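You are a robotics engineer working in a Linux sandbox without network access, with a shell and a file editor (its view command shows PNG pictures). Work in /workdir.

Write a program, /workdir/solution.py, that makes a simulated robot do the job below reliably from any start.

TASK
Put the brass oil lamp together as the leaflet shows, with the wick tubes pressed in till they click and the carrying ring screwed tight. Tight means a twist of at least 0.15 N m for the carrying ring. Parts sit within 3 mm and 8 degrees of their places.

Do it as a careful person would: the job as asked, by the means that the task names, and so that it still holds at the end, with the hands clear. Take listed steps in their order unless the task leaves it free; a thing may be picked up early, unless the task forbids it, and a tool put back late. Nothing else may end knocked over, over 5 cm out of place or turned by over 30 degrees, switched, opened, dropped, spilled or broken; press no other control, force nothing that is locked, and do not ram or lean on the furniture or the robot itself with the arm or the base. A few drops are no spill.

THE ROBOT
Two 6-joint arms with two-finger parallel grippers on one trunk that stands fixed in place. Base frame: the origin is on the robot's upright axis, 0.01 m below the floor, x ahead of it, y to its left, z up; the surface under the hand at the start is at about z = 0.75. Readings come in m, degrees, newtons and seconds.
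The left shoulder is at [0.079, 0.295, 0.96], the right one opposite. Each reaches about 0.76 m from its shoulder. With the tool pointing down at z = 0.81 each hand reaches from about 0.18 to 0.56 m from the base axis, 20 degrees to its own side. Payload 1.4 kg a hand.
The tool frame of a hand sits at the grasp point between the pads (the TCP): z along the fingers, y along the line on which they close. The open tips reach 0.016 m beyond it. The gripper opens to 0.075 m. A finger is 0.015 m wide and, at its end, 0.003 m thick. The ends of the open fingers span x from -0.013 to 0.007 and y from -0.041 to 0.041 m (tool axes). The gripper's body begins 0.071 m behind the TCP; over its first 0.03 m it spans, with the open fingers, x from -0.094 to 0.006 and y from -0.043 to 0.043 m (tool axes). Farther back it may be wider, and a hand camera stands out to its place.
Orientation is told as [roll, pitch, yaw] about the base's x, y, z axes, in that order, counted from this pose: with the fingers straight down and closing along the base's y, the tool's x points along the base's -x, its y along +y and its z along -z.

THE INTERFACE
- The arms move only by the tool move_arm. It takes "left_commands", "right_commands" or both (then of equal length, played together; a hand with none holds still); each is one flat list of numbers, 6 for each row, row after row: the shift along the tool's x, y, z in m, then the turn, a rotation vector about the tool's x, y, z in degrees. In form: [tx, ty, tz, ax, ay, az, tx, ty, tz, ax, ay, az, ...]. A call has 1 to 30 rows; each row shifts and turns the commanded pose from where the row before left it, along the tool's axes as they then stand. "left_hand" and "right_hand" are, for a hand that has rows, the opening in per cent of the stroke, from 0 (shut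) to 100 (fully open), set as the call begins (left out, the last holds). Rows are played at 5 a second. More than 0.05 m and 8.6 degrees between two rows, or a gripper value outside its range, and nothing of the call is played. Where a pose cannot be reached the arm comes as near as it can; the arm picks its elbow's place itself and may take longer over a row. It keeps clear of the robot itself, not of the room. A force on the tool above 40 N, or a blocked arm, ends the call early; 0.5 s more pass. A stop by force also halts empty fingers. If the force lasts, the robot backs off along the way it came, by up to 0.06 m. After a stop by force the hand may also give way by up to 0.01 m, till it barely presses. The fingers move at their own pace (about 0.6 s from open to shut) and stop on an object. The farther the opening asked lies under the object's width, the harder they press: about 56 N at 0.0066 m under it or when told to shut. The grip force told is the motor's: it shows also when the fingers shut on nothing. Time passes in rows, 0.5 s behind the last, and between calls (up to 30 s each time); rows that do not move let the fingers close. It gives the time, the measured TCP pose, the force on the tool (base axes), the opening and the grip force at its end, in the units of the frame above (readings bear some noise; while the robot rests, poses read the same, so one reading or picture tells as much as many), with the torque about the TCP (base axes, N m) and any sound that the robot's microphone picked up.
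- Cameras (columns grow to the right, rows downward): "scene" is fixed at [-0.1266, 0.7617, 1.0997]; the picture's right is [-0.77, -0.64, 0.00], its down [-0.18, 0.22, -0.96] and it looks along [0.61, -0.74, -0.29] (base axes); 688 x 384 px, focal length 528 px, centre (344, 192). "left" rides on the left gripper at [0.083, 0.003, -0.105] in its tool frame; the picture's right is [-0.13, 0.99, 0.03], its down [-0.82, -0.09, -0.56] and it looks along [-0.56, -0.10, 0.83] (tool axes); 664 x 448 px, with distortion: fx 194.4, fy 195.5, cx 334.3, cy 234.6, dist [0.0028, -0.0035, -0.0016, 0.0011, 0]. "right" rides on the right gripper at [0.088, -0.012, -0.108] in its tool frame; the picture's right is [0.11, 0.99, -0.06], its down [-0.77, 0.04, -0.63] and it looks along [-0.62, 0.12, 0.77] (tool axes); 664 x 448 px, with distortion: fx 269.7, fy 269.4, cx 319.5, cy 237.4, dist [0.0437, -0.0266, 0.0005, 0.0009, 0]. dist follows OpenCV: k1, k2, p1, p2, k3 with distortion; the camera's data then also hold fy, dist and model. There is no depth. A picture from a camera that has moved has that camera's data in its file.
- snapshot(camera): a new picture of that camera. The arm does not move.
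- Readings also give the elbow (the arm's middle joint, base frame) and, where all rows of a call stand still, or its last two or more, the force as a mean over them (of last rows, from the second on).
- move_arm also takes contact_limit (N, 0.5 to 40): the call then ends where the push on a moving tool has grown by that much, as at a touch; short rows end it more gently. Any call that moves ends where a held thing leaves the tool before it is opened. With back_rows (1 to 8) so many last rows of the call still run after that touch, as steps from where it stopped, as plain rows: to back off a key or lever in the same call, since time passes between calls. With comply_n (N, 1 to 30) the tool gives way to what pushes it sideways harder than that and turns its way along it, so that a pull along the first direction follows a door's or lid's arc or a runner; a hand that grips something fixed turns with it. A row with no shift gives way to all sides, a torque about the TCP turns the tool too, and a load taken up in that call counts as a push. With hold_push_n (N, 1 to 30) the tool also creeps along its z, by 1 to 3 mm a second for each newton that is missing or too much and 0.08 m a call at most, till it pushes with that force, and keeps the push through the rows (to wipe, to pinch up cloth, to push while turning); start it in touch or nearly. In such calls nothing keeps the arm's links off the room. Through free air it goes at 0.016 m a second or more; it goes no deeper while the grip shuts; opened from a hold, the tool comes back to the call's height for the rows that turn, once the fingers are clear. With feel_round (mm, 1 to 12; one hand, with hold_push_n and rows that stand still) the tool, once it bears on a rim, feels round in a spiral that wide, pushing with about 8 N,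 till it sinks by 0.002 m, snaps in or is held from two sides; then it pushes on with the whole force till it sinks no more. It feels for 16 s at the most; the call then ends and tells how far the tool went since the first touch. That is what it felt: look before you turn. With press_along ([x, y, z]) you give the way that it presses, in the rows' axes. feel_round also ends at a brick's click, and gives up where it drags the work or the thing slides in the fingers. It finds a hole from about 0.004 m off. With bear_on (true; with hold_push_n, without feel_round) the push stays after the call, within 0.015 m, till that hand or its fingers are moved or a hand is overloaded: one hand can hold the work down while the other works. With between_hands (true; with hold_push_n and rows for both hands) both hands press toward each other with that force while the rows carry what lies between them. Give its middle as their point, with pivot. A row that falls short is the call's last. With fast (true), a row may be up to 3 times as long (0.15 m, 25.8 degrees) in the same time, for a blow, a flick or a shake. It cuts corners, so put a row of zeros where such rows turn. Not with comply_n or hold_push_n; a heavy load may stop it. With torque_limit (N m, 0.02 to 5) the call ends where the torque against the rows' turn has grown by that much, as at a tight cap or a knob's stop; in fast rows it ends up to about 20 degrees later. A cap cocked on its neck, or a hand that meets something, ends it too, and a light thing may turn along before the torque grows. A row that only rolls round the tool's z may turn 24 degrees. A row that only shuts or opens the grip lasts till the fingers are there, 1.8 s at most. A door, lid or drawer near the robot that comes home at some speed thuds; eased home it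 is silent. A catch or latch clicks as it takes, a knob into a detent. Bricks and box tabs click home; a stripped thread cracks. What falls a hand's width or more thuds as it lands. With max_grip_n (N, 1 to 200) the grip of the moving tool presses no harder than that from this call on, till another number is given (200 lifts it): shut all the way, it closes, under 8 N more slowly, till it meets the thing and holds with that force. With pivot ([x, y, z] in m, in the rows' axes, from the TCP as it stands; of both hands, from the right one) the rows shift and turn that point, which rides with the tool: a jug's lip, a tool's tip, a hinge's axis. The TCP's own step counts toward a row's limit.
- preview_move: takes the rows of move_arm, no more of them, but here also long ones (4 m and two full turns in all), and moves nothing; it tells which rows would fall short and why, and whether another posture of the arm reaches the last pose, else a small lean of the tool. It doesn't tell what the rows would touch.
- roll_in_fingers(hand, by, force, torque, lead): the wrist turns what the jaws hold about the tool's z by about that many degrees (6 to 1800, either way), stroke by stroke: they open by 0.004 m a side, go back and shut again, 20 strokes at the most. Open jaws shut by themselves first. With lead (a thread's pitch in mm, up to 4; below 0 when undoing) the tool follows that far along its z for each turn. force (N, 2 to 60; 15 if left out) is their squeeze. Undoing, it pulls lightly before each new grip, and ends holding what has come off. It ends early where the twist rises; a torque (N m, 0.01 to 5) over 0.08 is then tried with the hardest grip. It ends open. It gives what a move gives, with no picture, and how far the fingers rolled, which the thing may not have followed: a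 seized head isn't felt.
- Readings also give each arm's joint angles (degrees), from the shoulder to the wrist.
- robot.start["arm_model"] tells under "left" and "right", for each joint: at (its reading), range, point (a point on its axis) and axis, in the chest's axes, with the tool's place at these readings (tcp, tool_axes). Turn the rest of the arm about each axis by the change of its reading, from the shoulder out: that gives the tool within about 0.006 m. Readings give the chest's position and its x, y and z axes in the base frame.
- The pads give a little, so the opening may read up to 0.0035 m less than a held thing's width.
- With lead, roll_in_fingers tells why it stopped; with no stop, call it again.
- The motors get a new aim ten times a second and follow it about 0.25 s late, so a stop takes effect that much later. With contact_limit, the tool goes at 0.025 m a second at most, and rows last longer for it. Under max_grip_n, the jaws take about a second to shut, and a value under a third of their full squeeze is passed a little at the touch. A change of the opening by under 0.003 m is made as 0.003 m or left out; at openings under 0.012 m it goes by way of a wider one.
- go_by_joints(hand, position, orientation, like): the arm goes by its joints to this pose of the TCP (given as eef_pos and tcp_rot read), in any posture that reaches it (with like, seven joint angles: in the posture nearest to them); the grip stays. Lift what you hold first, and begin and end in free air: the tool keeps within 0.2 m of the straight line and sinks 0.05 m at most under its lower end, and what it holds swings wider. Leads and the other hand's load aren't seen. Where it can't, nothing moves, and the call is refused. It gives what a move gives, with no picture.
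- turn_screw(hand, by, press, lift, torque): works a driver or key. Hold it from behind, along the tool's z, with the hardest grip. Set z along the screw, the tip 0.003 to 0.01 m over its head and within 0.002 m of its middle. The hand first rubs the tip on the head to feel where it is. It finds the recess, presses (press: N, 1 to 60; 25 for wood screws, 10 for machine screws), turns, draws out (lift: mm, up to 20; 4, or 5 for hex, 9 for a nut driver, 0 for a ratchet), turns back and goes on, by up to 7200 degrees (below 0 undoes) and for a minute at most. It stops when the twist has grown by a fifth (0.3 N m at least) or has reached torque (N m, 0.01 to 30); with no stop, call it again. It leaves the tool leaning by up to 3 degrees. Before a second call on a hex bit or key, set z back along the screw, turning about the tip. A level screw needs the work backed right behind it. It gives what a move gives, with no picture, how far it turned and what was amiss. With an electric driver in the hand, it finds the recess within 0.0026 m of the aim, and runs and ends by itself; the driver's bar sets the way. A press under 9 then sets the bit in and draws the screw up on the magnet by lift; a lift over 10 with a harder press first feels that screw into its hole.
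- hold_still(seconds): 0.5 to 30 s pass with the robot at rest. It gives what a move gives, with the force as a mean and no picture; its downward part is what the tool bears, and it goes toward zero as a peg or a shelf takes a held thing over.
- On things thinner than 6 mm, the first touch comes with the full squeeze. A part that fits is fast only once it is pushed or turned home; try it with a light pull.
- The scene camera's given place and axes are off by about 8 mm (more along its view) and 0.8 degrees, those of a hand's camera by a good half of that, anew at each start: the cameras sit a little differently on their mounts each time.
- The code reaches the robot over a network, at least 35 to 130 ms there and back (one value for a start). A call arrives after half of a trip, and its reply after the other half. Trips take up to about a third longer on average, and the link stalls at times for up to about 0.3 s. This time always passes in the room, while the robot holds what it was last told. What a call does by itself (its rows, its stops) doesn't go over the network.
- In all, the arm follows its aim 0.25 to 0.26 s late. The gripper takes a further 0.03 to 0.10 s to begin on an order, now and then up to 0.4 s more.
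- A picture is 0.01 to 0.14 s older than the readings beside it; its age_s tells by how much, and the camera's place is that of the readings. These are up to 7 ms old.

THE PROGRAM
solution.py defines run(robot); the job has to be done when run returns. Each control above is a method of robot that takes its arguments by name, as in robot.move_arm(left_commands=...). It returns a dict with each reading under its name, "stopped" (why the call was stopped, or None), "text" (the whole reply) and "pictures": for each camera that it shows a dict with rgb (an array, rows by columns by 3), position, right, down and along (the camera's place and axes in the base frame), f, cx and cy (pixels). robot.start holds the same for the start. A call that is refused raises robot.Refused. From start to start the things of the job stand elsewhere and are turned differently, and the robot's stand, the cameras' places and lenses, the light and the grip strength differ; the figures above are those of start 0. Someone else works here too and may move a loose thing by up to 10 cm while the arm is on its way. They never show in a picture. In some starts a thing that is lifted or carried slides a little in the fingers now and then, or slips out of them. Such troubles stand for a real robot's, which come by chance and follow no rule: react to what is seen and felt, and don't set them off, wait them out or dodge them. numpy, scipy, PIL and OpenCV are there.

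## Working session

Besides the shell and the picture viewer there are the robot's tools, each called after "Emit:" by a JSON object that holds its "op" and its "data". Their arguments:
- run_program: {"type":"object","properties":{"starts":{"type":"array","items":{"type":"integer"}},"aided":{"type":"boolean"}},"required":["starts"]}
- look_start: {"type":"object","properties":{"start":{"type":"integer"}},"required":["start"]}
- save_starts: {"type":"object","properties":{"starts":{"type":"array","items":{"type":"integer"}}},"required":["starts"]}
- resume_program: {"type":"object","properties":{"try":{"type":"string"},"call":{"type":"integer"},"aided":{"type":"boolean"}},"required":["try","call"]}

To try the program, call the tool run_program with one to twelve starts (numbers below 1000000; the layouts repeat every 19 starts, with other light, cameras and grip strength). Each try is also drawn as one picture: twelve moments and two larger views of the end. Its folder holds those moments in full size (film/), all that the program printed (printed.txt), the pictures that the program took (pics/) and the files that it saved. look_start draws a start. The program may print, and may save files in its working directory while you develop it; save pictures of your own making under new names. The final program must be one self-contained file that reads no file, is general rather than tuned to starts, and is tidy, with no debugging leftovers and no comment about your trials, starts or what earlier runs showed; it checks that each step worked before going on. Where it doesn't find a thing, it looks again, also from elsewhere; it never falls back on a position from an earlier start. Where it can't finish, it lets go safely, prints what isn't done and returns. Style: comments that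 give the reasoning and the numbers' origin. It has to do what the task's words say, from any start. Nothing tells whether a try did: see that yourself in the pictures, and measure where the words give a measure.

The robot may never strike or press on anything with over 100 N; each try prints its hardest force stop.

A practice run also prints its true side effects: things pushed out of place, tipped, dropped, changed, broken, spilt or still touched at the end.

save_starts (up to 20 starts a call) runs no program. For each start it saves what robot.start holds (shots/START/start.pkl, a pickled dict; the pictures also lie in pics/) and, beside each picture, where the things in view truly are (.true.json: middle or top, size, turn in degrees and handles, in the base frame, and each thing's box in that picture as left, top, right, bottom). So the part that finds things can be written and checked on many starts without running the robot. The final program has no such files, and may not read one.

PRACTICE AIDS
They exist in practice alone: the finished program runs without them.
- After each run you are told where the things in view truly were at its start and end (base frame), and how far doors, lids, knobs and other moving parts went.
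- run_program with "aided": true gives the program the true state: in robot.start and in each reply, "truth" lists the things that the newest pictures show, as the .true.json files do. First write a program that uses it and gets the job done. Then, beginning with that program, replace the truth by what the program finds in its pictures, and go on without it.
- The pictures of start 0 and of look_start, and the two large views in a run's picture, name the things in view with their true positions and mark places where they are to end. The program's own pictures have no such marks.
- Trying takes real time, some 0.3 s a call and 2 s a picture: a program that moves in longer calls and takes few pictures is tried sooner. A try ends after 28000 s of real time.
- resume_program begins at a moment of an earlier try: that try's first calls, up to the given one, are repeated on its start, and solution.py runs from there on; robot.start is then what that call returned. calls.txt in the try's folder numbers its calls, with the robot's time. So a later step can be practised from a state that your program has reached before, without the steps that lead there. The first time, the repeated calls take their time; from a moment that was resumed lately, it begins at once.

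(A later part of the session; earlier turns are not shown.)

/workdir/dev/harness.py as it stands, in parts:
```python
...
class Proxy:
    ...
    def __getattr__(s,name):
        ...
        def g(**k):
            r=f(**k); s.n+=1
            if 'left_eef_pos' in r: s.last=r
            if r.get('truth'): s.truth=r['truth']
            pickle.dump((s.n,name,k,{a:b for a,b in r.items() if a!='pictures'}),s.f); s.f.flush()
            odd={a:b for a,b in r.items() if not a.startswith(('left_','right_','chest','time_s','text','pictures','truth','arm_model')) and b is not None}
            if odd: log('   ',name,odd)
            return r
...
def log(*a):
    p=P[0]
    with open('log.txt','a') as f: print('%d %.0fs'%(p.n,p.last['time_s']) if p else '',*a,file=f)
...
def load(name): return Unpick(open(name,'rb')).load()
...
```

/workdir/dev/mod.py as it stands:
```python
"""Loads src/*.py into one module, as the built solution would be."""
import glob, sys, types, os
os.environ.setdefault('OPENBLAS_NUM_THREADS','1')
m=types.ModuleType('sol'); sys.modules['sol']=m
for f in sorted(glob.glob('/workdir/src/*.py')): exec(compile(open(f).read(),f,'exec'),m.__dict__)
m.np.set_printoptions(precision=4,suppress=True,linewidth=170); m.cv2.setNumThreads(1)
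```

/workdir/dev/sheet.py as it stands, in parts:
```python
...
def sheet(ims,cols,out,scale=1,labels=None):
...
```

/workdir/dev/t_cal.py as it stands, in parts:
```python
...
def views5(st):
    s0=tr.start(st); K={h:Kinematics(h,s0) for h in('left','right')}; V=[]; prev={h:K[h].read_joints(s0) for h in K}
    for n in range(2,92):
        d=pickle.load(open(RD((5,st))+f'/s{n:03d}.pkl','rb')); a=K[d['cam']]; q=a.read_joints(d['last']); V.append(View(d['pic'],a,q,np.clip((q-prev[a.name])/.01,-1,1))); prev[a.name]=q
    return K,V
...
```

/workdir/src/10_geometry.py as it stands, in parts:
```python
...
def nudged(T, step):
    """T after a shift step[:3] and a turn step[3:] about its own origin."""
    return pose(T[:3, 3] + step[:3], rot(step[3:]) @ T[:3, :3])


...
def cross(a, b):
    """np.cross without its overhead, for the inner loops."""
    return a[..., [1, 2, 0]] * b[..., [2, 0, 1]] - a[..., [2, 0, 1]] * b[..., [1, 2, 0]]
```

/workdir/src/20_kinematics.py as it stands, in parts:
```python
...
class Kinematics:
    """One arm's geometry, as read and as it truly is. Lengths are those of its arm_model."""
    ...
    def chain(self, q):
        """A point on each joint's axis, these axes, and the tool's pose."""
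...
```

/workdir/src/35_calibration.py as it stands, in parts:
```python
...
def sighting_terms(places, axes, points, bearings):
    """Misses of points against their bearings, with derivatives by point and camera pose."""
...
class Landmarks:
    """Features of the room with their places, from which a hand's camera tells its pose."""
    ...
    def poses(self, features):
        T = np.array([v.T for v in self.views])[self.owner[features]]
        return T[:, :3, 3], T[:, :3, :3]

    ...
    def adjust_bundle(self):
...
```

Emit:
{"op": "run_program", "data": {"starts": [0,3,14,17]}}

```text
start 0: the program ran to its end; ended at 103 s after 68 calls; force stops 0; side effects: none; picture: runs/011_start0/film.png
truly, at the start (base frame, m): lamp foot middle [0.554, 0.048, 0.853], turned -158.0 degrees; brass baluster middle [0.279, 0.345, 0.772], turned 50.0 degrees; drip dish middle [0.586, 0.191, 0.76], turned -63.0 degrees; ribbed ball middle [0.494, -0.131, 0.761], turned 19.0 degrees; four-spout oil font middle [0.391, -0.046, 0.768], turned 2.0 degrees; font lid middle [0.416, 0.102, 0.761], turned 131.0 degrees; snuffer cap middle [0.382, 0.313, 0.779], turned 157.0 degrees; snuffer cap middle [0.458, 0.282, 0.763], turned 122.0 degrees; snuffer cap middle [0.468, 0.142, 0.763], turned -43.0 degrees; snuffer cap middle [0.264, 0.268, 0.763], turned -4.0 degrees; shade arm middle [0.587, -0.116, 0.771], turned -131.0 degrees; brass shield middle [0.442, -0.346, 0.793], turned -165.0 degrees; brass shield middle [0.5, -0.336, 0.793], turned -171.0 degrees; wick tube middle [0.459, 0.32, 0.758], turned 0.0 degrees; wick tube middle [0.537, 0.332, 0.758], turned 144.0 degrees; wick tube middle [0.446, 0.465, 0.758], turned 26.0 degrees
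truly, at the end (base frame, m): lamp foot middle [0.554, 0.048, 0.853], turned -158.0 degrees; brass baluster middle [0.279, 0.345, 0.772], turned 50.0 degrees; drip dish middle [0.586, 0.191, 0.76], turned -63.0 degrees; ribbed ball middle [0.494, -0.131, 0.761], turned 19.0 degrees; four-spout oil font middle [0.391, -0.046, 0.768], turned 2.0 degrees; font lid middle [0.416, 0.102, 0.761], turned 131.0 degrees; snuffer cap middle [0.382, 0.313, 0.779], turned 157.0 degrees; snuffer cap middle [0.458, 0.282, 0.763], turned 122.0 degrees; snuffer cap middle [0.468, 0.142, 0.763], turned -43.0 degrees; snuffer cap middle [0.264, 0.268, 0.763], turned -4.0 degrees; shade arm middle [0.587, -0.116, 0.771], turned -131.0 degrees; brass shield middle [0.442, -0.346, 0.793], turned -165.0 degrees; brass shield middle [0.5, -0.336, 0.793], turned -171.0 degrees; wick tube middle [0.459, 0.32, 0.758], turned 0.0 degrees; wick tube middle [0.537, 0.332, 0.758], turned 144.0 degrees; wick tube middle [0.446, 0.465, 0.758], turned 26.0 degrees

start 3: the program ran to its end; ended at 102 s after 68 calls; force stops 0; side effects: none; picture: runs/011_start3/film.png
truly, at the start (base frame, m): lamp foot middle [0.538, -0.064, 0.846], turned -79.0 degrees; brass baluster middle [0.585, 0.253, 0.767], turned 116.0 degrees; drip dish middle [0.567, 0.097, 0.754], turned -102.0 degrees; ribbed ball middle [0.577, -0.185, 0.755], turned -34.0 degrees; four-spout oil font middle [0.402, -0.254, 0.763], turned -171.0 degrees; font lid middle [0.339, 0.205, 0.755], turned 155.0 degrees; snuffer cap middle [0.532, 0.127, 0.772], turned 1.0 degrees; snuffer cap middle [0.586, 0.095, 0.763], turned -36.0 degrees; snuffer cap middle [0.423, 0.09, 0.758], turned -10.0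 degrees; snuffer cap middle [0.492, 0.151, 0.758], turned 145.0 degrees; shade arm middle [0.733, -0.365, 0.765], turned 50.0 degrees; brass shield middle [0.44, -0.395, 0.787], turned 9.0 degrees; brass shield middle [0.497, -0.379, 0.787], turned -164.0 degrees; wick tube middle [0.603, 0.185, 0.753], turned -176.0 degrees; wick tube middle [0.406, -0.028, 0.753], turned 1.0 degrees; wick tube middle [0.321, -0.089, 0.753], turned -58.0 degrees
truly, at the end (base frame, m): lamp foot middle [0.538, -0.064, 0.846], turned -79.0 degrees; brass baluster middle [0.585, 0.253, 0.767], turned 116.0 degrees; drip dish middle [0.567, 0.097, 0.754], turned -102.0 degrees; ribbed ball middle [0.577, -0.185, 0.755], turned -34.0 degrees; four-spout oil font middle [0.402, -0.254, 0.763], turned -171.0 degrees; font lid middle [0.339, 0.205, 0.755], turned 155.0 degrees; snuffer cap middle [0.532, 0.127, 0.772], turned 1.0 degrees; snuffer cap middle [0.586, 0.095, 0.763], turned -36.0 degrees; snuffer cap middle [0.423, 0.09, 0.758], turned -10.0 degrees; snuffer cap middle [0.492, 0.151, 0.758], turned 145.0 degrees; shade arm middle [0.733, -0.365, 0.765], turned 50.0 degrees; brass shield middle [0.44, -0.395, 0.787], turned 9.0 degrees; brass shield middle [0.497, -0.379, 0.787], turned -164.0 degrees; wick tube middle [0.603, 0.185, 0.753], turned -176.0 degrees; wick tube middle [0.406, -0.028, 0.753], turned 1.0 degrees; wick tube middle [0.321, -0.089, 0.753], turned -58.0 degrees

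start 14: the program ran to its end; ended at 109 s after 68 calls; force stops 0; side effects: none; picture: runs/011_start14/film.png
truly, at the start (base frame, m): lamp foot middle [0.466, 0.017, 0.84], turned -89.0 degrees; brass baluster middle [0.597, 0.005, 0.76], turned -157.0 degrees; drip dish middle [0.487, 0.241, 0.748], turned -67.0 degrees; ribbed ball middle [0.437, 0.335, 0.749], turned -149.0 degrees; four-spout oil font middle [0.427, -0.194, 0.756], turned 113.0 degrees; font lid middle [0.317, -0.083, 0.749], turned -123.0 degrees; snuffer cap middle [0.33, 0.478, 0.751], turned -128.0 degrees; snuffer cap middle [0.496, 0.152, 0.751], turned -135.0 degrees; snuffer cap middle [0.522, 0.303, 0.745], turned -9.0 degrees; snuffer cap middle [0.431, 0.165, 0.751], turned 158.0 degrees; shade arm middle [0.709, -0.063, 0.759], turned -145.0 degrees; brass shield middle [0.497, -0.319, 0.78], turned -173.0 degrees; brass shield middle [0.556, -0.313, 0.78], turned -77.0 degrees; wick tube middle [0.502, 0.346, 0.746], turned 131.0 degrees; wick tube middle [0.205, 0.234, 0.746], turned 176.0 degrees; wick tube middle [0.354, 0.08, 0.746], turned 175.0 degrees
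truly, at the end (base frame, m): lamp foot middle [0.466, 0.017, 0.84], turned -89.0 degrees; brass baluster middle [0.597, 0.005, 0.76], turned -157.0 degrees; drip dish middle [0.487, 0.241, 0.748], turned -67.0 degrees; ribbed ball middle [0.437, 0.335, 0.749], turned -149.0 degrees; four-spout oil font middle [0.427, -0.194, 0.756], turned 113.0 degrees; font lid middle [0.317, -0.083, 0.749], turned -123.0 degrees; snuffer cap middle [0.33, 0.478, 0.751], turned -128.0 degrees; snuffer cap middle [0.496, 0.152, 0.751], turned -135.0 degrees; snuffer cap middle [0.522, 0.303, 0.745], turned -9.0 degrees; snuffer cap middle [0.431, 0.165, 0.751], turned 158.0 degrees; shade arm middle [0.709, -0.063, 0.759], turned -145.0 degrees; brass shield middle [0.497, -0.319, 0.78], turned -173.0 degrees; brass shield middle [0.556, -0.313, 0.78], turned -77.0 degrees; wick tube middle [0.502, 0.346, 0.746], turned 131.0 degrees; wick tube middle [0.205, 0.234, 0.746], turned 176.0 degrees; wick tube middle [0.354, 0.08, 0.746], turned 175.0 degrees

start 17: the program ran to its end; ended at 105 s after 68 calls; force stops 0; side effects: none; picture: runs/011_start17/film.png
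truly, at the start (base frame, m): lamp foot middle [0.574, -0.169, 0.844], turned -176.0 degrees; brass baluster middle [0.626, 0.206, 0.767], turned 123.0 degrees; drip dish middle [0.669, 0.086, 0.755], turned -27.0 degrees; ribbed ball middle [0.717, -0.114, 0.756], turned 124.0 degrees; four-spout oil font middle [0.412, -0.077, 0.764], turned -122.0 degrees; font lid middle [0.724, -0.313, 0.756], turned 175.0 degrees; snuffer cap middle [0.376, 0.186, 0.759], turned -149.0 degrees; snuffer cap middle [0.568, 0.36, 0.759], turned -154.0 degrees; snuffer cap middle [0.519, 0.225, 0.774], turned -105.0 degrees; snuffer cap middle [0.43, 0.177, 0.759], turned 174.0 degrees; shade arm middle [0.429, -0.314, 0.766], turned 147.0 degrees; brass shield middle [0.45, -0.452, 0.787], turned 180.0 degrees; brass shield middle [0.506, -0.445, 0.787], turned -173.0 degrees; wick tube middle [0.374, 0.02, 0.754], turned 134.0 degrees; wick tube middle [0.482, 0.364, 0.754], turned -59.0 degrees; wick tube middle [0.455, 0.244, 0.754], turned -13.0 degrees
truly, at the end (base frame, m): lamp foot middle [0.574, -0.169, 0.844], turned -176.0 degrees; brass baluster middle [0.626, 0.206, 0.767], turned 123.0 degrees; drip dish middle [0.669, 0.086, 0.755], turned -27.0 degrees; ribbed ball middle [0.717, -0.114, 0.756], turned 124.0 degrees; four-spout oil font middle [0.412, -0.077, 0.764], turned -122.0 degrees; font lid middle [0.724, -0.313, 0.756], turned 175.0 degrees; snuffer cap middle [0.376, 0.186, 0.759], turned -149.0 degrees; snuffer cap middle [0.568, 0.36, 0.759], turned -154.0 degrees; snuffer cap middle [0.519, 0.225, 0.774], turned -105.0 degrees; snuffer cap middle [0.43, 0.177, 0.759], turned 174.0 degrees; shade arm middle [0.429, -0.314, 0.766], turned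 147.0 degrees; brass shield middle [0.45, -0.452, 0.787], turned 180.0 degrees; brass shield middle [0.506, -0.445, 0.787], turned -173.0 degrees; wick tube middle [0.374, 0.02, 0.754], turned 134.0 degrees; wick tube middle [0.482, 0.364, 0.754], turned -59.0 degrees; wick tube middle [0.455, 0.244, 0.754], turned -13.0 degrees
```

```bash
cd /workdir/dev && rm -f ../tmp/*.png; cat ../runs/011_*/log.txt; tail -2 ../runs/011_start0/calls.txt; du -sh ../runs/011_start0; df -h /workdir | tail -1; python - <<'E'
from harness import *; from sheet import sheet
ims=[]
for s in (0,3,14,17):
    n,rig=load(f'../runs/011_start{s}/ck_cal.pkl'); L=rig.landmarks
    print(s,np.bincount(L.owner[L.feature],minlength=30),L.extra.std(0)*1e3)
    for a in rig.arms: print('  ',' | '.join(' '.join('%.1f'%x for x in r) for r in a.errors[[0,1,5]]*1e3))
    ims+=[L.views[k].rgb[...,::-1] for k in (3,10,19,27)]
sheet(ims,4,'../tmp/a.png',.7)
E
```

```text
2 2s     move_arm {"left joints allow a turn about the tool's z of": [140.0, -100.0]}
3 5s     move_arm {"left joints allow a turn about the tool's z of": [120.0, -130.0]}
5 7s     move_arm {"right joints allow a turn about the tool's z of": [90.0, -150.0]}
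6 10s     move_arm {"right joints allow a turn about the tool's z of": [130.0, -120.0]}
7 12s     move_arm {"left joints allow a turn about the tool's z of": [200.0, -60.0]}
8 12s     snapshot {'taken': ''}
9 16s     move_arm {"left joints allow a turn about the tool's z of": [210.0, -50.0]}
10 16s     snapshot {'taken': ''}
11 19s     move_arm {"left joints allow a turn about the tool's z of": [230.0, -30.0]}
12 19s     snapshot {'taken': ''}
13 21s     move_arm {"left joints allow a turn about the tool's z of": [220.0, -20.0]}
14 21s     snapshot {'taken': ''}
15 23s     move_arm {"left joints allow a turn about the tool's z of": [210.0, -30.0]}
16 23s     snapshot {'taken': ''}
17 27s     move_arm {"left joints allow a turn about the tool's z of": [10.0, -10.0]}
18 27s     snapshot {'taken': ''}
19 30s     move_arm {"left joints allow a turn about the tool's z of": [10.0, -70.0]}
20 30s     snapshot {'taken': ''}
21 34s     move_arm {"left joints allow a turn about the tool's z of": [40.0, -10.0]}
22 34s     snapshot {'taken': ''}
23 38s     move_arm {"left joints allow a turn about the tool's z of": [40.0, -10.0]}
24 38s     snapshot {'taken': ''}
25 40s     move_arm {"left joints allow a turn about the tool's z of": [40.0, -10.0]}
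26 40s     snapshot {'taken': ''}
27 43s     move_arm {"left joints allow a turn about the tool's z of": [70.0, -180.0]}
28 43s     snapshot {'taken': ''}
29 45s     move_arm {"left joints allow a turn about the tool's z of": [50.0, -200.0]}
30 45s     snapshot {'taken': ''}
31 47s     move_arm {"left joints allow a turn about the tool's z of": [60.0, -180.0]}
32 47s     snapshot {'taken': ''}
33 50s     move_arm {"left joints allow a turn about the tool's z of": [20.0, -220.0]}
34 50s     snapshot {'taken': ''}
35 53s     move_arm {"left joints allow a turn about the tool's z of": [50.0, -200.0]}
36 53s     snapshot {'taken': ''}
37 56s     move_arm {"left joints allow a turn about the tool's z of": [120.0, -120.0]}
38 59s     move_arm {"right joints allow a turn about the tool's z of": [60.0, -200.0]}
39 59s     snapshot {'taken': ''}
40 62s     move_arm {"right joints allow a turn about the tool's z of": [50.0, -210.0]}
41 62s     snapshot {'taken': ''}
42 65s     move_arm {"right joints allow a turn about the tool's z of": [30.0, -230.0]}
43 65s     snapshot {'taken': ''}
44 68s     move_arm {"right joints allow a turn about the tool's z of": [20.0, -220.0]}
45 68s     snapshot {'taken': ''}
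46 70s     move_arm {"right joints allow a turn about the tool's z of": [30.0, -210.0]}
47 70s     snapshot {'taken': ''}
48 74s     move_arm {"right joints allow a turn about the tool's z of": [10.0, -10.0]}
49 74s     snapshot {'taken': ''}
50 77s     move_arm {"right joints allow a turn about the tool's z of": [70.0, -10.0]}
51 77s     snapshot {'taken': ''}
52 81s     move_arm {"right joints allow a turn about the tool's z of": [10.0, -40.0]}
53 81s     snapshot {'taken': ''}
54 84s     move_arm {"right joints allow a turn about the tool's z of": [10.0, -40.0]}
55 84s     snapshot {'taken': ''}
56 87s     move_arm {"right joints allow a turn about the tool's z of": [10.0, -40.0]}
57 87s     snapshot {'taken': ''}
58 89s     move_arm {"right joints allow a turn about the tool's z of": [180.0, -60.0]}
59 89s     snapshot {'taken': ''}
60 92s     move_arm {"right joints allow a turn about the tool's z of": [200.0, -50.0]}
61 92s     snapshot {'taken': ''}
62 94s     move_arm {"right joints allow a turn about the tool's z of": [180.0, -60.0]}
63 94s     snapshot {'taken': ''}
64 96s     move_arm {"right joints allow a turn about the tool's z of": [220.0, -20.0]}
65 96s     snapshot {'taken': ''}
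66 100s     move_arm {"right joints allow a turn about the tool's z of": [200.0, -50.0]}
67 100s     snapshot {'taken': ''}
68 103s     move_arm {"right joints allow a turn about the tool's z of": [120.0, -120.0]}
68 103s 4.949971297 1075
68 103s checkpoint cal
2 2s     move_arm {"left joints allow a turn about the tool's z of": [150.0, -90.0]}
3 5s     move_arm {"left joints allow a turn about the tool's z of": [120.0, -120.0]}
5 7s     move_arm {"right joints allow a turn about the tool's z of": [90.0, -150.0]}
6 10s     move_arm {"right joints allow a turn about the tool's z of": [120.0, -120.0]}
7 13s     move_arm {"left joints allow a turn about the tool's z of": [200.0, -60.0]}
8 13s     snapshot {'taken': ''}
9 17s     move_arm {"left joints allow a turn about the tool's z of": [210.0, -50.0]}
10 17s     snapshot {'taken': ''}
11 20s     move_arm {"left joints allow a turn about the tool's z of": [230.0, -30.0]}
12 20s     snapshot {'taken': ''}
13 23s     move_arm {"left joints allow a turn about the tool's z of": [220.0, -20.0]}
14 23s     snapshot {'taken': ''}
15 25s     move_arm {"left joints allow a turn about the tool's z of": [210.0, -30.0]}
16 25s     snapshot {'taken': ''}
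17 29s     move_arm {"left joints allow a turn about the tool's z of": [10.0, -10.0]}
18 29s     snapshot {'taken': ''}
19 32s     move_arm {"left joints allow a turn about the tool's z of": [10.0, -70.0]}
20 32s     snapshot {'taken': ''}
21 36s     move_arm {"left joints allow a turn about the tool's z of": [40.0, -10.0]}
22 36s     snapshot {'taken': ''}
23 40s     move_arm {"left joints allow a turn about the tool's z of": [40.0, -10.0]}
24 40s     snapshot {'taken': ''}
25 43s     move_arm {"left joints allow a turn about the tool's z of": [40.0, -10.0]}
26 43s     snapshot {'taken': ''}
27 46s     move_arm {"left joints allow a turn about the tool's z of": [60.0, -180.0]}
28 46s     snapshot {'taken': ''}
29 48s     move_arm {"left joints allow a turn about the tool's z of": [50.0, -200.0]}
30 48s     snapshot {'taken': ''}
31 51s     move_arm {"left joints allow a turn about the tool's z of": [60.0, -180.0]}
32 51s     snapshot {'taken': ''}
33 53s     move_arm {"left joints allow a turn about the tool's z of": [20.0, -220.0]}
34 53s     snapshot {'taken': ''}
35 56s     move_arm {"left joints allow a turn about the tool's z of": [40.0, -200.0]}
36 56s     snapshot {'taken': ''}
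37 60s     move_arm {"left joints allow a turn about the tool's z of": [120.0, -120.0]}
38 63s     move_arm {"right joints allow a turn about the tool's z of": [60.0, -200.0]}
39 63s     snapshot {'taken': ''}
40 66s     move_arm {"right joints allow a turn about the tool's z of": [50.0, -210.0]}
41 66s     snapshot {'taken': ''}
42 69s     move_arm {"right joints allow a turn about the tool's z of": [30.0, -230.0]}
43 69s     snapshot {'taken': ''}
44 72s     move_arm {"right joints allow a turn about the tool's z of": [20.0, -220.0]}
45 72s     snapshot {'taken': ''}
46 74s     move_arm {"right joints allow a turn about the tool's z of": [30.0, -210.0]}
47 74s     snapshot {'taken': ''}
48 78s     move_arm {"right joints allow a turn about the tool's z of": [10.0, -10.0]}
49 78s     snapshot {'taken': ''}
50 82s     move_arm {"right joints allow a turn about the tool's z of": [70.0, -10.0]}
51 82s     snapshot {'taken': ''}
52 86s     move_arm {"right joints allow a turn about the tool's z of": [10.0, -40.0]}
53 86s     snapshot {'taken': ''}
54 90s     move_arm {"right joints allow a turn about the tool's z of": [10.0, -40.0]}
55 90s     snapshot {'taken': ''}
56 92s     move_arm {"right joints allow a turn about the tool's z of": [20.0, -40.0]}
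57 92s     snapshot {'taken': ''}
58 95s     move_arm {"right joints allow a turn about the tool's z of": [180.0, -60.0]}
59 95s     snapshot {'taken': ''}
60 98s     move_arm {"right joints allow a turn about the tool's z of": [200.0, -50.0]}
61 98s     snapshot {'taken': ''}
62 100s     move_arm {"right joints allow a turn about the tool's z of": [180.0, -60.0]}
63 100s     snapshot {'taken': ''}
64 102s     move_arm {"right joints allow a turn about the tool's z of": [220.0, -20.0]}
65 102s     snapshot {'taken': ''}
66 106s     move_arm {"right joints allow a turn about the tool's z of": [200.0, -50.0]}
67 106s     snapshot {'taken': ''}
68 109s     move_arm {"right joints allow a turn about the tool's z of": [120.0, -120.0]}
68 109s 4.53663609 801
68 109s checkpoint cal
2 2s     move_arm {"left joints allow a turn about the tool's z of": [100.0, -150.0]}
3 4s     move_arm {"left joints allow a turn about the tool's z of": [120.0, -120.0]}
5 7s     move_arm {"right joints allow a turn about the tool's z of": [100.0, -140.0]}
6 9s     move_arm {"right joints allow a turn about the tool's z of": [120.0, -120.0]}
7 12s     move_arm {"left joints allow a turn about the tool's z of": [200.0, -60.0]}
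8 12s     snapshot {'taken': ''}
9 15s     move_arm {"left joints allow a turn about the tool's z of": [210.0, -50.0]}
10 15s     snapshot {'taken': ''}
11 18s     move_arm {"left joints allow a turn about the tool's z of": [230.0, -30.0]}
12 18s     snapshot {'taken': ''}
13 21s     move_arm {"left joints allow a turn about the tool's z of": [220.0, -20.0]}
14 21s     snapshot {'taken': ''}
15 24s     move_arm {"left joints allow a turn about the tool's z of": [210.0, -30.0]}
16 24s     snapshot {'taken': ''}
17 27s     move_arm {"left joints allow a turn about the tool's z of": [10.0, -10.0]}
18 27s     snapshot {'taken': ''}
19 31s     move_arm {"left joints allow a turn about the tool's z of": [10.0, -70.0]}
20 31s     snapshot {'taken': ''}
21 34s     move_arm {"left joints allow a turn about the tool's z of": [40.0, -10.0]}
22 34s     snapshot {'taken': ''}
23 38s     move_arm {"left joints allow a turn about the tool's z of": [40.0, -10.0]}
24 38s     snapshot {'taken': ''}
25 40s     move_arm {"left joints allow a turn about the tool's z of": [40.0, -10.0]}
26 40s     snapshot {'taken': ''}
27 43s     move_arm {"left joints allow a turn about the tool's z of": [60.0, -180.0]}
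28 43s     snapshot {'taken': ''}
29 46s     move_arm {"left joints allow a turn about the tool's z of": [50.0, -200.0]}
30 46s     snapshot {'taken': ''}
31 48s     move_arm {"left joints allow a turn about the tool's z of": [60.0, -180.0]}
32 48s     snapshot {'taken': ''}
33 51s     move_arm {"left joints allow a turn about the tool's z of": [20.0, -220.0]}
34 51s     snapshot {'taken': ''}
35 54s     move_arm {"left joints allow a turn about the tool's z of": [40.0, -200.0]}
36 54s     snapshot {'taken': ''}
37 57s     move_arm {"left joints allow a turn about the tool's z of": [120.0, -120.0]}
38 60s     move_arm {"right joints allow a turn about the tool's z of": [60.0, -200.0]}
39 60s     snapshot {'taken': ''}
40 63s     move_arm {"right joints allow a turn about the tool's z of": [50.0, -210.0]}
41 63s     snapshot {'taken': ''}
42 66s     move_arm {"right joints allow a turn about the tool's z of": [30.0, -230.0]}
43 66s     snapshot {'taken': ''}
44 69s     move_arm {"right joints allow a turn about the tool's z of": [20.0, -220.0]}
45 69s     snapshot {'taken': ''}
46 71s     move_arm {"right joints allow a turn about the tool's z of": [30.0, -210.0]}
47 71s     snapshot {'taken': ''}
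48 75s     move_arm {"right joints allow a turn about the tool's z of": [10.0, -10.0]}
49 75s     snapshot {'taken': ''}
50 79s     move_arm {"right joints allow a turn about the tool's z of": [70.0, -10.0]}
51 79s     snapshot {'taken': ''}
52 82s     move_arm {"right joints allow a turn about the tool's z of": [10.0, -40.0]}
53 82s     snapshot {'taken': ''}
54 86s     move_arm {"right joints allow a turn about the tool's z of": [10.0, -40.0]}
55 86s     snapshot {'taken': ''}
56 89s     move_arm {"right joints allow a turn about the tool's z of": [10.0, -40.0]}
57 89s     snapshot {'taken': ''}
58 91s     move_arm {"right joints allow a turn about the tool's z of": [180.0, -60.0]}
59 91s     snapshot {'taken': ''}
60 94s     move_arm {"right joints allow a turn about the tool's z of": [200.0, -50.0]}
61 94s     snapshot {'taken': ''}
62 96s     move_arm {"right joints allow a turn about the tool's z of": [180.0, -60.0]}
63 96s     snapshot {'taken': ''}
64 99s     move_arm {"right joints allow a turn about the tool's z of": [220.0, -20.0]}
65 99s     snapshot {'taken': ''}
66 102s     move_arm {"right joints allow a turn about the tool's z of": [200.0, -40.0]}
67 102s     snapshot {'taken': ''}
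68 105s     move_arm {"right joints allow a turn about the tool's z of": [120.0, -120.0]}
68 105s 4.805545449 1069
68 105s checkpoint cal
2 2s     move_arm {"left joints allow a turn about the tool's z of": [90.0, -150.0]}
3 4s     move_arm {"left joints allow a turn about the tool's z of": [120.0, -120.0]}
5 6s     move_arm {"right joints allow a turn about the tool's z of": [90.0, -150.0]}
6 9s     move_arm {"right joints allow a turn about the tool's z of": [120.0, -120.0]}
7 12s     move_arm {"left joints allow a turn about the tool's z of": [200.0, -60.0]}
8 12s     snapshot {'taken': ''}
9 15s     move_arm {"left joints allow a turn about the tool's z of": [210.0, -50.0]}
10 15s     snapshot {'taken': ''}
11 18s     move_arm {"left joints allow a turn about the tool's z of": [230.0, -30.0]}
12 18s     snapshot {'taken': ''}
13 21s     move_arm {"left joints allow a turn about the tool's z of": [220.0, -20.0]}
14 21s     snapshot {'taken': ''}
15 23s     move_arm {"left joints allow a turn about the tool's z of": [210.0, -30.0]}
16 23s     snapshot {'taken': ''}
17 26s     move_arm {"left joints allow a turn about the tool's z of": [10.0, -10.0]}
18 26s     snapshot {'taken': ''}
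19 30s     move_arm {"left joints allow a turn about the tool's z of": [10.0, -70.0]}
20 30s     snapshot {'taken': ''}
21 34s     move_arm {"left joints allow a turn about the tool's z of": [40.0, -10.0]}
22 34s     snapshot {'taken': ''}
23 37s     move_arm {"left joints allow a turn about the tool's z of": [40.0, -10.0]}
24 37s     snapshot {'taken': ''}
25 40s     move_arm {"left joints allow a turn about the tool's z of": [40.0, -10.0]}
26 40s     snapshot {'taken': ''}
27 42s     move_arm {"left joints allow a turn about the tool's z of": [60.0, -180.0]}
28 42s     snapshot {'taken': ''}
29 45s     move_arm {"left joints allow a turn about the tool's z of": [50.0, -200.0]}
30 45s     snapshot {'taken': ''}
31 47s     move_arm {"left joints allow a turn about the tool's z of": [60.0, -180.0]}
32 47s     snapshot {'taken': ''}
33 49s     move_arm {"left joints allow a turn about the tool's z of": [20.0, -220.0]}
34 49s     snapshot {'taken': ''}
35 52s     move_arm {"left joints allow a turn about the tool's z of": [50.0, -200.0]}
36 52s     snapshot {'taken': ''}
37 56s     move_arm {"left joints allow a turn about the tool's z of": [120.0, -120.0]}
38 59s     move_arm {"right joints allow a turn about the tool's z of": [60.0, -200.0]}
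39 59s     snapshot {'taken': ''}
40 62s     move_arm {"right joints allow a turn about the tool's z of": [50.0, -210.0]}
41 62s     snapshot {'taken': ''}
42 65s     move_arm {"right joints allow a turn about the tool's z of": [30.0, -230.0]}
43 65s     snapshot {'taken': ''}
44 67s     move_arm {"right joints allow a turn about the tool's z of": [20.0, -220.0]}
45 67s     snapshot {'taken': ''}
46 69s     move_arm {"right joints allow a turn about the tool's z of": [30.0, -210.0]}
47 69s     snapshot {'taken': ''}
48 73s     move_arm {"right joints allow a turn about the tool's z of": [10.0, -10.0]}
49 73s     snapshot {'taken': ''}
50 76s     move_arm {"right joints allow a turn about the tool's z of": [70.0, -10.0]}
51 76s     snapshot {'taken': ''}
52 80s     move_arm {"right joints allow a turn about the tool's z of": [10.0, -40.0]}
53 80s     snapshot {'taken': ''}
54 84s     move_arm {"right joints allow a turn about the tool's z of": [10.0, -40.0]}
55 84s     snapshot {'taken': ''}
56 86s     move_arm {"right joints allow a turn about the tool's z of": [10.0, -40.0]}
57 86s     snapshot {'taken': ''}
58 88s     move_arm {"right joints allow a turn about the tool's z of": [180.0, -50.0]}
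59 88s     snapshot {'taken': ''}
60 91s     move_arm {"right joints allow a turn about the tool's z of": [200.0, -50.0]}
61 91s     snapshot {'taken': ''}
62 93s     move_arm {"right joints allow a turn about the tool's z of": [180.0, -60.0]}
63 93s     snapshot {'taken': ''}
64 96s     move_arm {"right joints allow a turn about the tool's z of": [220.0, -20.0]}
65 96s     snapshot {'taken': ''}
66 99s     move_arm {"right joints allow a turn about the tool's z of": [200.0, -40.0]}
67 99s     snapshot {'taken': ''}
68 102s     move_arm {"right joints allow a turn about the tool's z of": [120.0, -120.0]}
68 102s 4.807423078 976
68 102s checkpoint cal
67 99.5 s snapshot
68 102.7 s move_arm
58M	../runs/011_start0
/dev/vda        252G  2.1G   80G   3% /
0 [446 123 190 291 100 200 263 153 387  87 276 219 113 234 158 236   1 297 237 353   6 319  35 212 159  56  55  13  81  63] [0.6279 0.2036 0.2797 0.5692 0.5528 0.3418]
   -7.9 0.9 3.3 43.0 1.3 50.5 | -0.5 -1.2 -3.0 -4.1 2.5 2.5 | 3.1 0.5 -2.0 1.6 3.4 0.0
   8.8 9.8 3.7 -3.3 -1.5 -23.1 | -0.8 1.8 -1.1 6.9 -6.1 -0.5 | -3.1 -0.5 2.0 -0.5 -3.4 0.0
3 [386  50 204 310 114  76 271  77 318  80 131 128  74 112 137 234  37 205 304 239  43 268  45 272 138 110  74  43  61  59] [0.5563 0.2478 0.2428 0.3437 0.595  0.3171]
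   9.0 13.9 -2.0 -24.9 -12.6 19.5 | -1.0 2.7 -1.4 -0.4 1.1 -1.3 | -2.9 0.5 0.0 0.3 -3.5 0.0
   -6.9 12.6 0.1 31.5 28.6 21.6 | -4.4 3.9 0.7 -6.3 2.3 -0.9 | 2.9 -0.5 -0.0 -0.3 3.5 0.0
14 [209  82 162 192  75 124 225  56 180  53  92 177 104 183 132 113   0 260 145 317   1 277  29  85 141  28  16   4  49  51] [1.0979 1.0453 0.4379 1.0046 0.8384 1.2274]
   19.6 -14.7 29.3 -112.1 -2.5 -74.6 | -5.3 1.1 3.3 6.9 -5.2 -5.8 | -7.9 -0.3 4.3 -3.6 -0.9 0.0
   -23.3 -3.2 -9.0 47.5 -18.6 -81.7 | -1.6 -5.8 1.5 1.4 -9.1 1.2 | 7.9 0.3 -4.3 1.0 0.9 0.0
17 [420  59 240 324 129 112 260 105 347 109  84 132  89 109 144 255  20 177 383 165  44 208  64 337 129 233 154  41  63  86] [1.2775 0.4549 0.393  0.8238 0.726  0.4715]
   3.2 9.4 8.8 -25.0 -52.7 8.6 | -0.9 0.4 -2.8 13.1 5.0 -0.2 | -3.5 1.8 4.2 -0.5 -8.9 0.0
   -15.6 3.0 -22.0 87.2 21.8 22.8 | -5.7 -3.1 6.4 4.0 5.6 3.7 | 3.5 -1.8 -4.2 -2.0 8.9 0.0
```

View /workdir/tmp/a.png

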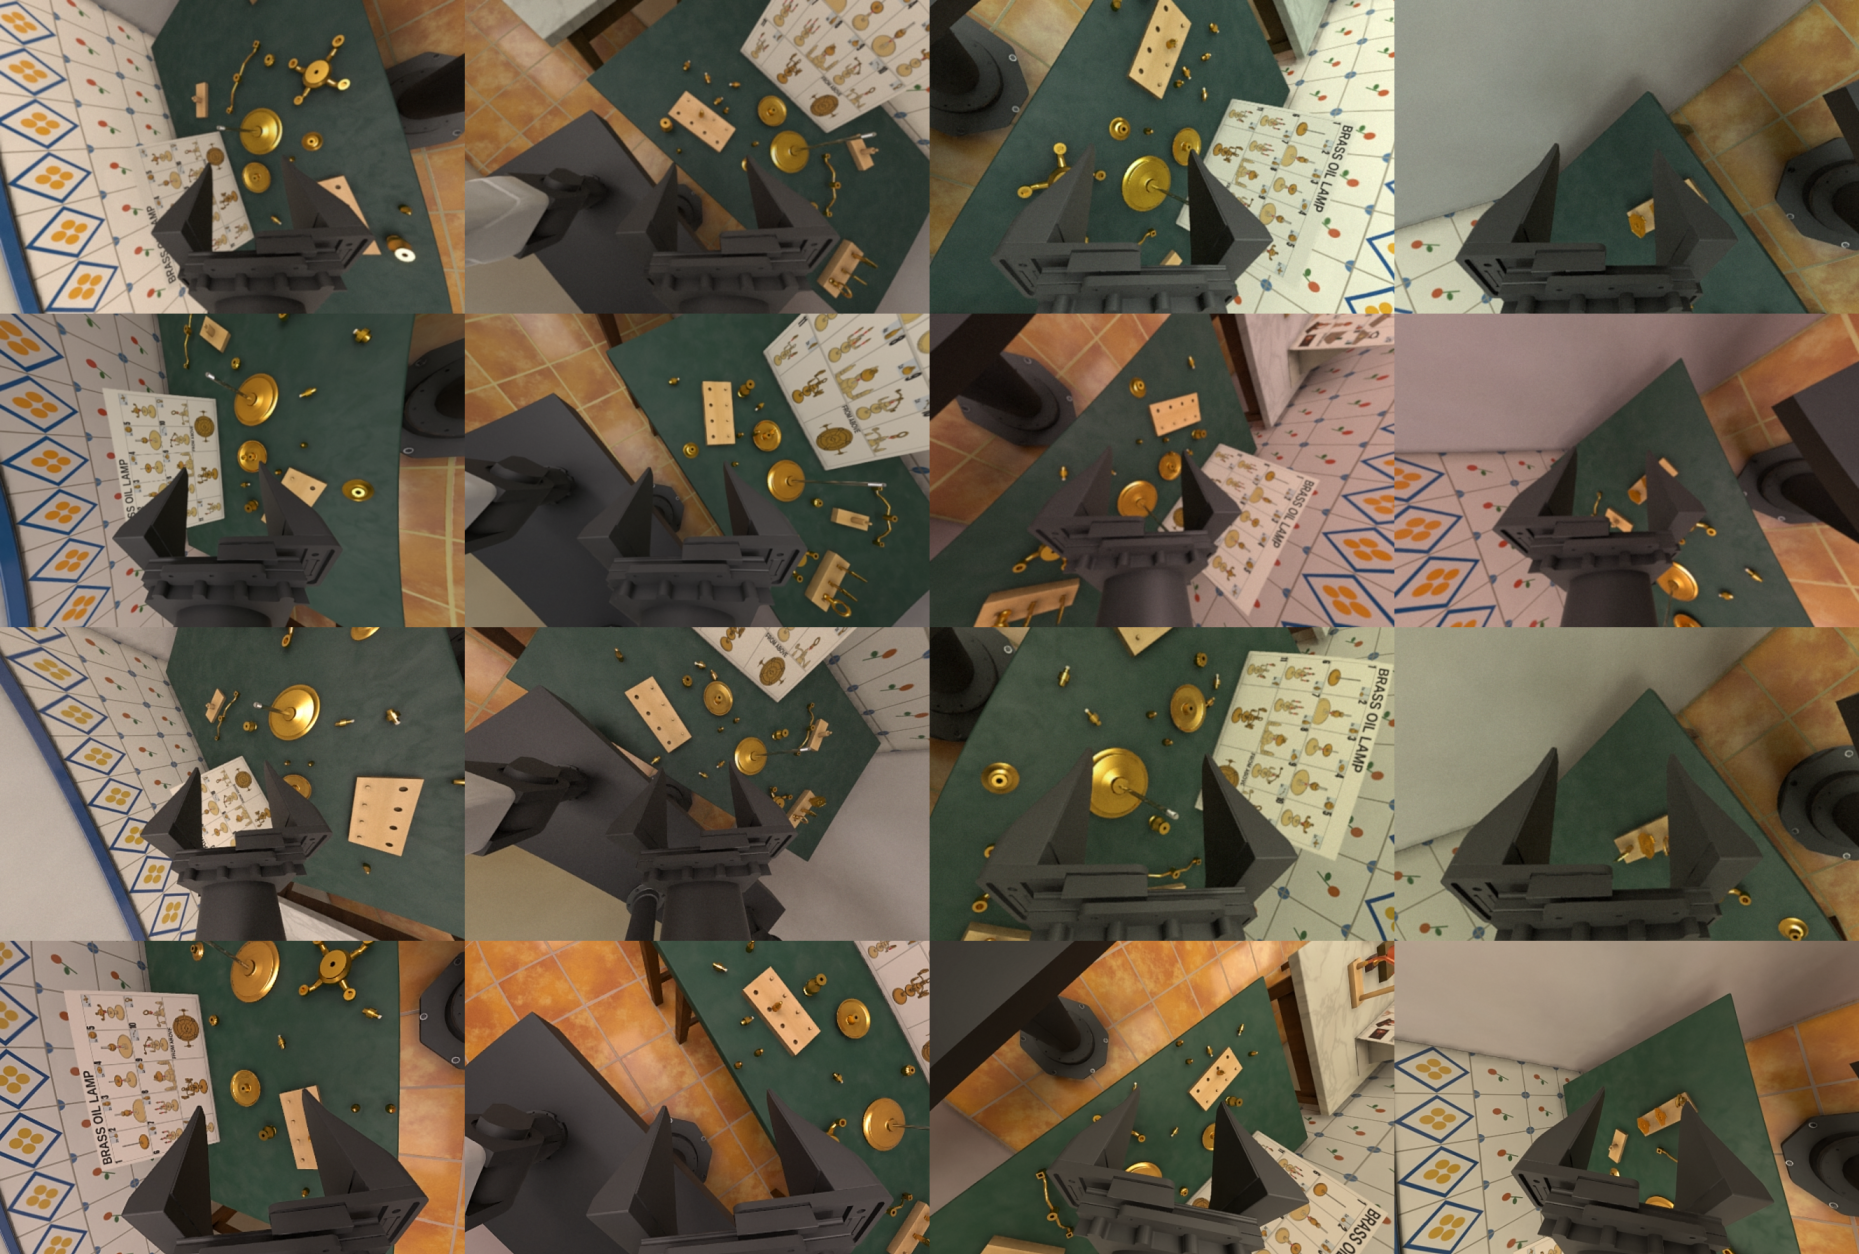

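```bash
cd /workdir/dev && sed -i "s/'truth','arm_model'))/'truth','arm_model','taken','left joints allow','right joints allow'))/" harness.py && python - <<'E'
from harness import *
for s in (14,17):
    n,rig=load(f'../runs/011_start{s}/ck_cal.pkl'); L=rig.landmarks
    for it in range(3):
        L=Landmarks(L.views,False)
        print(s,len(L.feature),L.extra.std(0)*1e3)
        for a in rig.arms: print('  ',' | '.join(' '.join('%.1f'%x for x in r) for r in a.errors*1e3))
E
```

```text
14 3549 [1.0582 1.0513 0.4437 0.9991 0.8364 1.2157]
   19.4 -15.1 29.9 -112.5 -2.5 -74.9 | -5.3 1.1 3.3 6.9 -5.2 -6.0 | 0.0 1.7 0.1 3.2 11.4 0.0 | 3.3 1.0 0.5 0.1 1.1 0.5 | 0.0 0.0 0.0 1.3 0.8 0.0 | -8.0 -0.4 4.4 -3.8 -0.9 0.0
   -23.7 -2.5 -9.3 47.5 -18.8 -82.1 | -1.3 -5.7 1.3 1.7 -9.2 1.0 | 0.0 1.0 0.2 5.5 12.6 0.0 | 2.9 1.3 0.3 0.8 1.5 0.9 | 0.0 0.0 0.0 1.7 0.8 0.0 | 8.0 0.4 -4.4 1.2 0.9 0.0
14 3549 [1.0459 1.0569 0.4411 1.003  0.8433 1.2174]
   19.4 -15.2 29.8 -112.4 -2.5 -75.1 | -5.3 1.1 3.2 6.9 -5.2 -6.1 | 0.0 1.7 0.1 3.2 11.3 0.0 | 3.2 1.0 0.5 0.1 1.1 0.5 | 0.0 0.0 0.0 1.3 0.8 0.0 | -8.0 -0.4 4.4 -3.8 -0.8 0.0
   -23.6 -2.4 -9.4 47.3 -18.8 -82.0 | -1.3 -5.8 1.3 1.5 -9.3 1.0 | 0.0 1.0 0.2 5.5 12.6 0.0 | 2.9 1.3 0.3 0.9 1.4 0.9 | 0.0 0.0 0.0 1.7 0.8 0.0 | 8.0 0.4 -4.4 1.2 0.8 0.0
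14 3549 [1.0569 1.0408 0.4364 0.9902 0.8412 1.217 ]
   19.3 -15.0 29.2 -112.1 -2.5 -75.0 | -5.3 1.1 3.2 6.9 -5.2 -5.9 | 0.0 1.7 0.1 3.2 11.4 0.0 | 3.3 0.9 0.5 0.1 1.1 0.5 | 0.0 0.0 0.0 1.3 0.8 0.0 | -8.0 -0.4 4.3 -3.8 -0.9 0.0
   -23.6 -2.6 -9.6 47.8 -18.8 -82.1 | -1.4 -5.8 1.4 1.7 -9.2 1.0 | 0.0 1.0 0.2 5.6 12.6 0.0 | 2.9 1.3 0.3 0.8 1.5 0.9 | 0.0 0.0 0.0 1.7 0.8 0.0 | 8.0 0.4 -4.3 1.2 0.9 0.0
17 5005 [1.2764 0.4555 0.3879 0.8116 0.7101 0.4775]
   3.3 9.3 8.6 -24.7 -52.7 8.7 | -0.9 0.4 -2.7 13.1 5.0 -0.2 | 0.0 0.9 0.5 4.5 11.1 0.0 | 3.0 0.7 0.5 0.5 1.2 0.8 | 0.0 0.0 0.0 1.6 0.7 0.0 | -3.5 1.8 4.3 -0.5 -8.9 0.0
   -15.7 2.3 -22.2 87.9 21.7 23.1 | -5.7 -3.1 6.3 4.1 5.6 3.4 | 0.0 0.7 -0.2 5.5 12.8 0.0 | 3.0 1.3 0.5 1.2 1.4 0.6 | 0.0 0.0 0.0 1.7 0.7 0.0 | 3.5 -1.8 -4.3 -2.1 8.9 0.0
17 4986 [1.2752 0.46   0.3918 0.8328 0.7179 0.4788]
   3.3 9.3 8.8 -24.9 -52.7 8.7 | -0.9 0.4 -2.6 13.1 5.0 -0.2 | 0.0 0.9 0.5 4.4 11.1 0.0 | 3.0 0.7 0.5 0.5 1.2 0.8 | 0.0 0.0 0.0 1.6 0.7 0.0 | -3.5 1.9 4.2 -0.5 -9.0 0.0
   -15.6 2.9 -21.8 87.0 21.7 22.8 | -5.7 -3.1 6.4 4.1 5.7 3.7 | 0.0 0.7 -0.2 5.5 12.9 0.0 | 3.0 1.3 0.4 1.2 1.4 0.6 | 0.0 0.0 0.0 1.7 0.7 0.0 | 3.5 -1.9 -4.2 -2.0 9.0 0.0
17 5003 [1.284  0.4562 0.3897 0.8244 0.7175 0.4739]
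   3.4 9.2 8.7 -24.8 -52.7 8.7 | -0.9 0.4 -2.6 13.1 5.0 -0.2 | 0.0 0.9 0.5 4.4 11.2 0.0 | 3.0 0.7 0.5 0.5 1.2 0.8 | 0.0 0.0 0.0 1.6 0.7 0.0 | -3.5 1.9 4.2 -0.5 -9.0 0.0
   -15.6 2.4 -21.7 87.3 21.7 22.9 | -5.7 -3.1 6.4 4.1 5.7 3.6 | 0.0 0.7 -0.2 5.5 12.9 0.0 | 3.0 1.2 0.4 1.2 1.4 0.7 | 0.0 0.0 0.0 1.7 0.7 0.0 | 3.5 -1.9 -4.2 -2.0 9.0 0.0
```

```bash
cd /workdir/dev && cat > t_cal3.py <<'E'
from harness import *; import t_cal, copy
M0,S0=ERROR_MEAN.copy(),ERROR_SPREAD.copy(); S0[0]*=2
cm=Kinematics.camera_model
def feats(a,q,T,J):
    P,A,F=a.chain(q+a.errors[0]); p=T[:3,3]
    # frames before each joint
    s=a.sign; qq=q+a.errors[0]; R1=rot(Z*s*qq[0]); R2=R1@rot(Y*qq[1]); R3=R2@rot(Y*(qq[2]-np.pi/2)); R4=R3@rot(Y*qq[3]); R5=R4@rot(Z*s*(np.pi/2-qq[4]))
    d={'sin':J*np.sin(q),'cos':J*np.cos(q),'gain':J*(q-[0,0,1.5,1,1.5,0]),'s2':J*np.sin(2*q),'c2':J*np.cos(2*q)}
    for k,R in enumerate((R1,R2,R3,R4,R5)):
        d['t%d'%k]=np.c_[np.vstack([R,0*R]),np.zeros((6,3))]; d['r%d'%k]=np.c_[np.vstack([np.cross(R.T,p-P[k+1]).T,R]),np.zeros((6,3))]
    return d
USE=[]
def cm2(a,q,slack):
    E=a.errors; a.errors=E[:6]; T,D,J=cm(a,q,slack); d=feats(a,q,T,J); a.errors=E
    if not USE: return T,D,J
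    F=np.hstack([d[k] for k in USE]); return nudged(T,F@E[6:].ravel()),np.c_[D,F],J
if __name__=='__main__':
  for src in (14,17,0,'5_2','5_13'):
    Kinematics.camera_model=cm; sol.ERROR_MEAN,sol.ERROR_SPREAD=M0,S0
    if isinstance(src,int): L0=load(f'../runs/011_start{src}/ck_cal.pkl')[1].landmarks
    else: L0=Landmarks(t_cal.views5(int(src[2:]))[1][::2],True)
    Kinematics.camera_model=cm2
    for name,use in dict(none={},ecc={'sin':.02,'cos':.02},gain={'gain':.02},h2={'s2':.01,'c2':.01},trans={'t%d'%k:.002 for k in range(5)},rot={'r%d'%k:.01 for k in range(5)},geo={**{'t%d'%k:.002 for k in range(5)},**{'r%d'%k:.01 for k in range(5)}}).items():
        L=copy.deepcopy(L0); USE[:]=use; sol.ERROR_MEAN=np.vstack([M0,np.zeros((len(use),6))]); sol.ERROR_SPREAD=np.vstack([S0]+[np.ones(6)*v for v in use.values()])
        for a in L.arms: a.errors=np.vstack([a.errors,np.zeros((len(use),6))])
        L.adjust_bundle()
        miss=sighting_terms(*L.poses(L.feature),L.points[L.point_of],L.bearings[L.feature])[0]
        c=2*np.log(1+(miss**2).sum(1)/2/L.blur[L.feature]**2).sum(); pr=sum((((a.errors-sol.ERROR_MEAN)/np.maximum(sol.ERROR_SPREAD,1e-9))**2).sum() for a in L.arms)
        print(src,name,'%.0f %.0f %.0f'%(c,((L.extra/L.LEFT_OVER)**2).sum(),pr),(L.extra.std(0)*1e3).round(2))
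E
python t_cal3.py
```

```text
14 none 2687 293 82 [1.09 1.06 0.44 1.01 0.84 1.22]
14 ecc 2622 247 42 [1.02 1.02 0.37 0.87 1.07 0.9 ]
14 gain 2634 287 45 [0.99 1.04 0.48 0.97 0.96 1.17]
14 h2 2621 225 43 [1.01 0.95 0.32 0.9  1.07 0.79]
14 trans 2591 234 70 [1.02 0.94 0.33 0.83 0.9  1.11]
14 rot 2641 252 83 [1.02 1.03 0.4  0.96 0.76 1.04]
14 geo 2582 196 62 [0.86 0.89 0.32 0.84 0.77 0.93]
17 none 3417 137 47 [1.28 0.46 0.39 0.83 0.73 0.47]
17 ecc 3371 114 37 [1.   0.52 0.35 0.72 0.7  0.48]
17 gain 3376 133 43 [1.19 0.5  0.42 0.77 0.73 0.49]
17 h2 3374 118 37 [1.05 0.49 0.36 0.75 0.7  0.49]
17 trans 3354 114 48 [1.27 0.38 0.35 0.66 0.75 0.49]
17 rot 3409 95 42 [0.81 0.45 0.33 0.76 0.64 0.32]
17 geo 3345 76 44 [0.75 0.36 0.29 0.61 0.69 0.36]
0 none 3836 55 15 [0.63 0.2  0.28 0.57 0.56 0.34]
0 ecc 3828 49 13 [0.62 0.21 0.26 0.53 0.52 0.3 ]
0 gain 3830 54 13 [0.62 0.22 0.28 0.54 0.55 0.35]
0 h2 3830 49 12 [0.6  0.2  0.26 0.55 0.51 0.32]
0 trans 3825 54 15 [0.65 0.2  0.28 0.54 0.56 0.36]
0 rot 3833 47 14 [0.49 0.21 0.27 0.52 0.54 0.32]
0 geo 3824 44 14 [0.46 0.19 0.26 0.48 0.55 0.33]
5_2 none 6093 99 14 [0.72 0.39 0.28 0.52 0.6  0.37]
5_2 ecc 6075 92 15 [0.68 0.4  0.28 0.5  0.54 0.35]
5_2 gain 6092 96 13 [0.68 0.39 0.28 0.52 0.58 0.35]
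5_2 h2 6075 93 14 [0.72 0.39 0.28 0.49 0.55 0.36]
5_2 trans 6068 93 16 [0.76 0.35 0.27 0.51 0.57 0.35]
5_2 rot 6077 96 15 [0.69 0.4  0.3  0.51 0.56 0.35]
5_2 geo 6063 91 16 [0.71 0.35 0.28 0.52 0.55 0.33]
5_13 none 4121 108 16 [1.07 0.33 0.29 0.48 0.6  0.33]
5_13 ecc 4109 88 15 [0.94 0.29 0.24 0.42 0.57 0.34]
5_13 gain 4119 103 15 [1.04 0.32 0.28 0.47 0.6  0.31]
5_13 h2 4110 89 15 [0.96 0.29 0.24 0.41 0.57 0.35]
5_13 trans 4113 108 15 [1.08 0.33 0.29 0.47 0.6  0.32]
5_13 rot 4115 100 16 [1.02 0.32 0.29 0.47 0.56 0.31]
5_13 geo 4107 100 15 [1.02 0.32 0.29 0.47 0.56 0.31]
```

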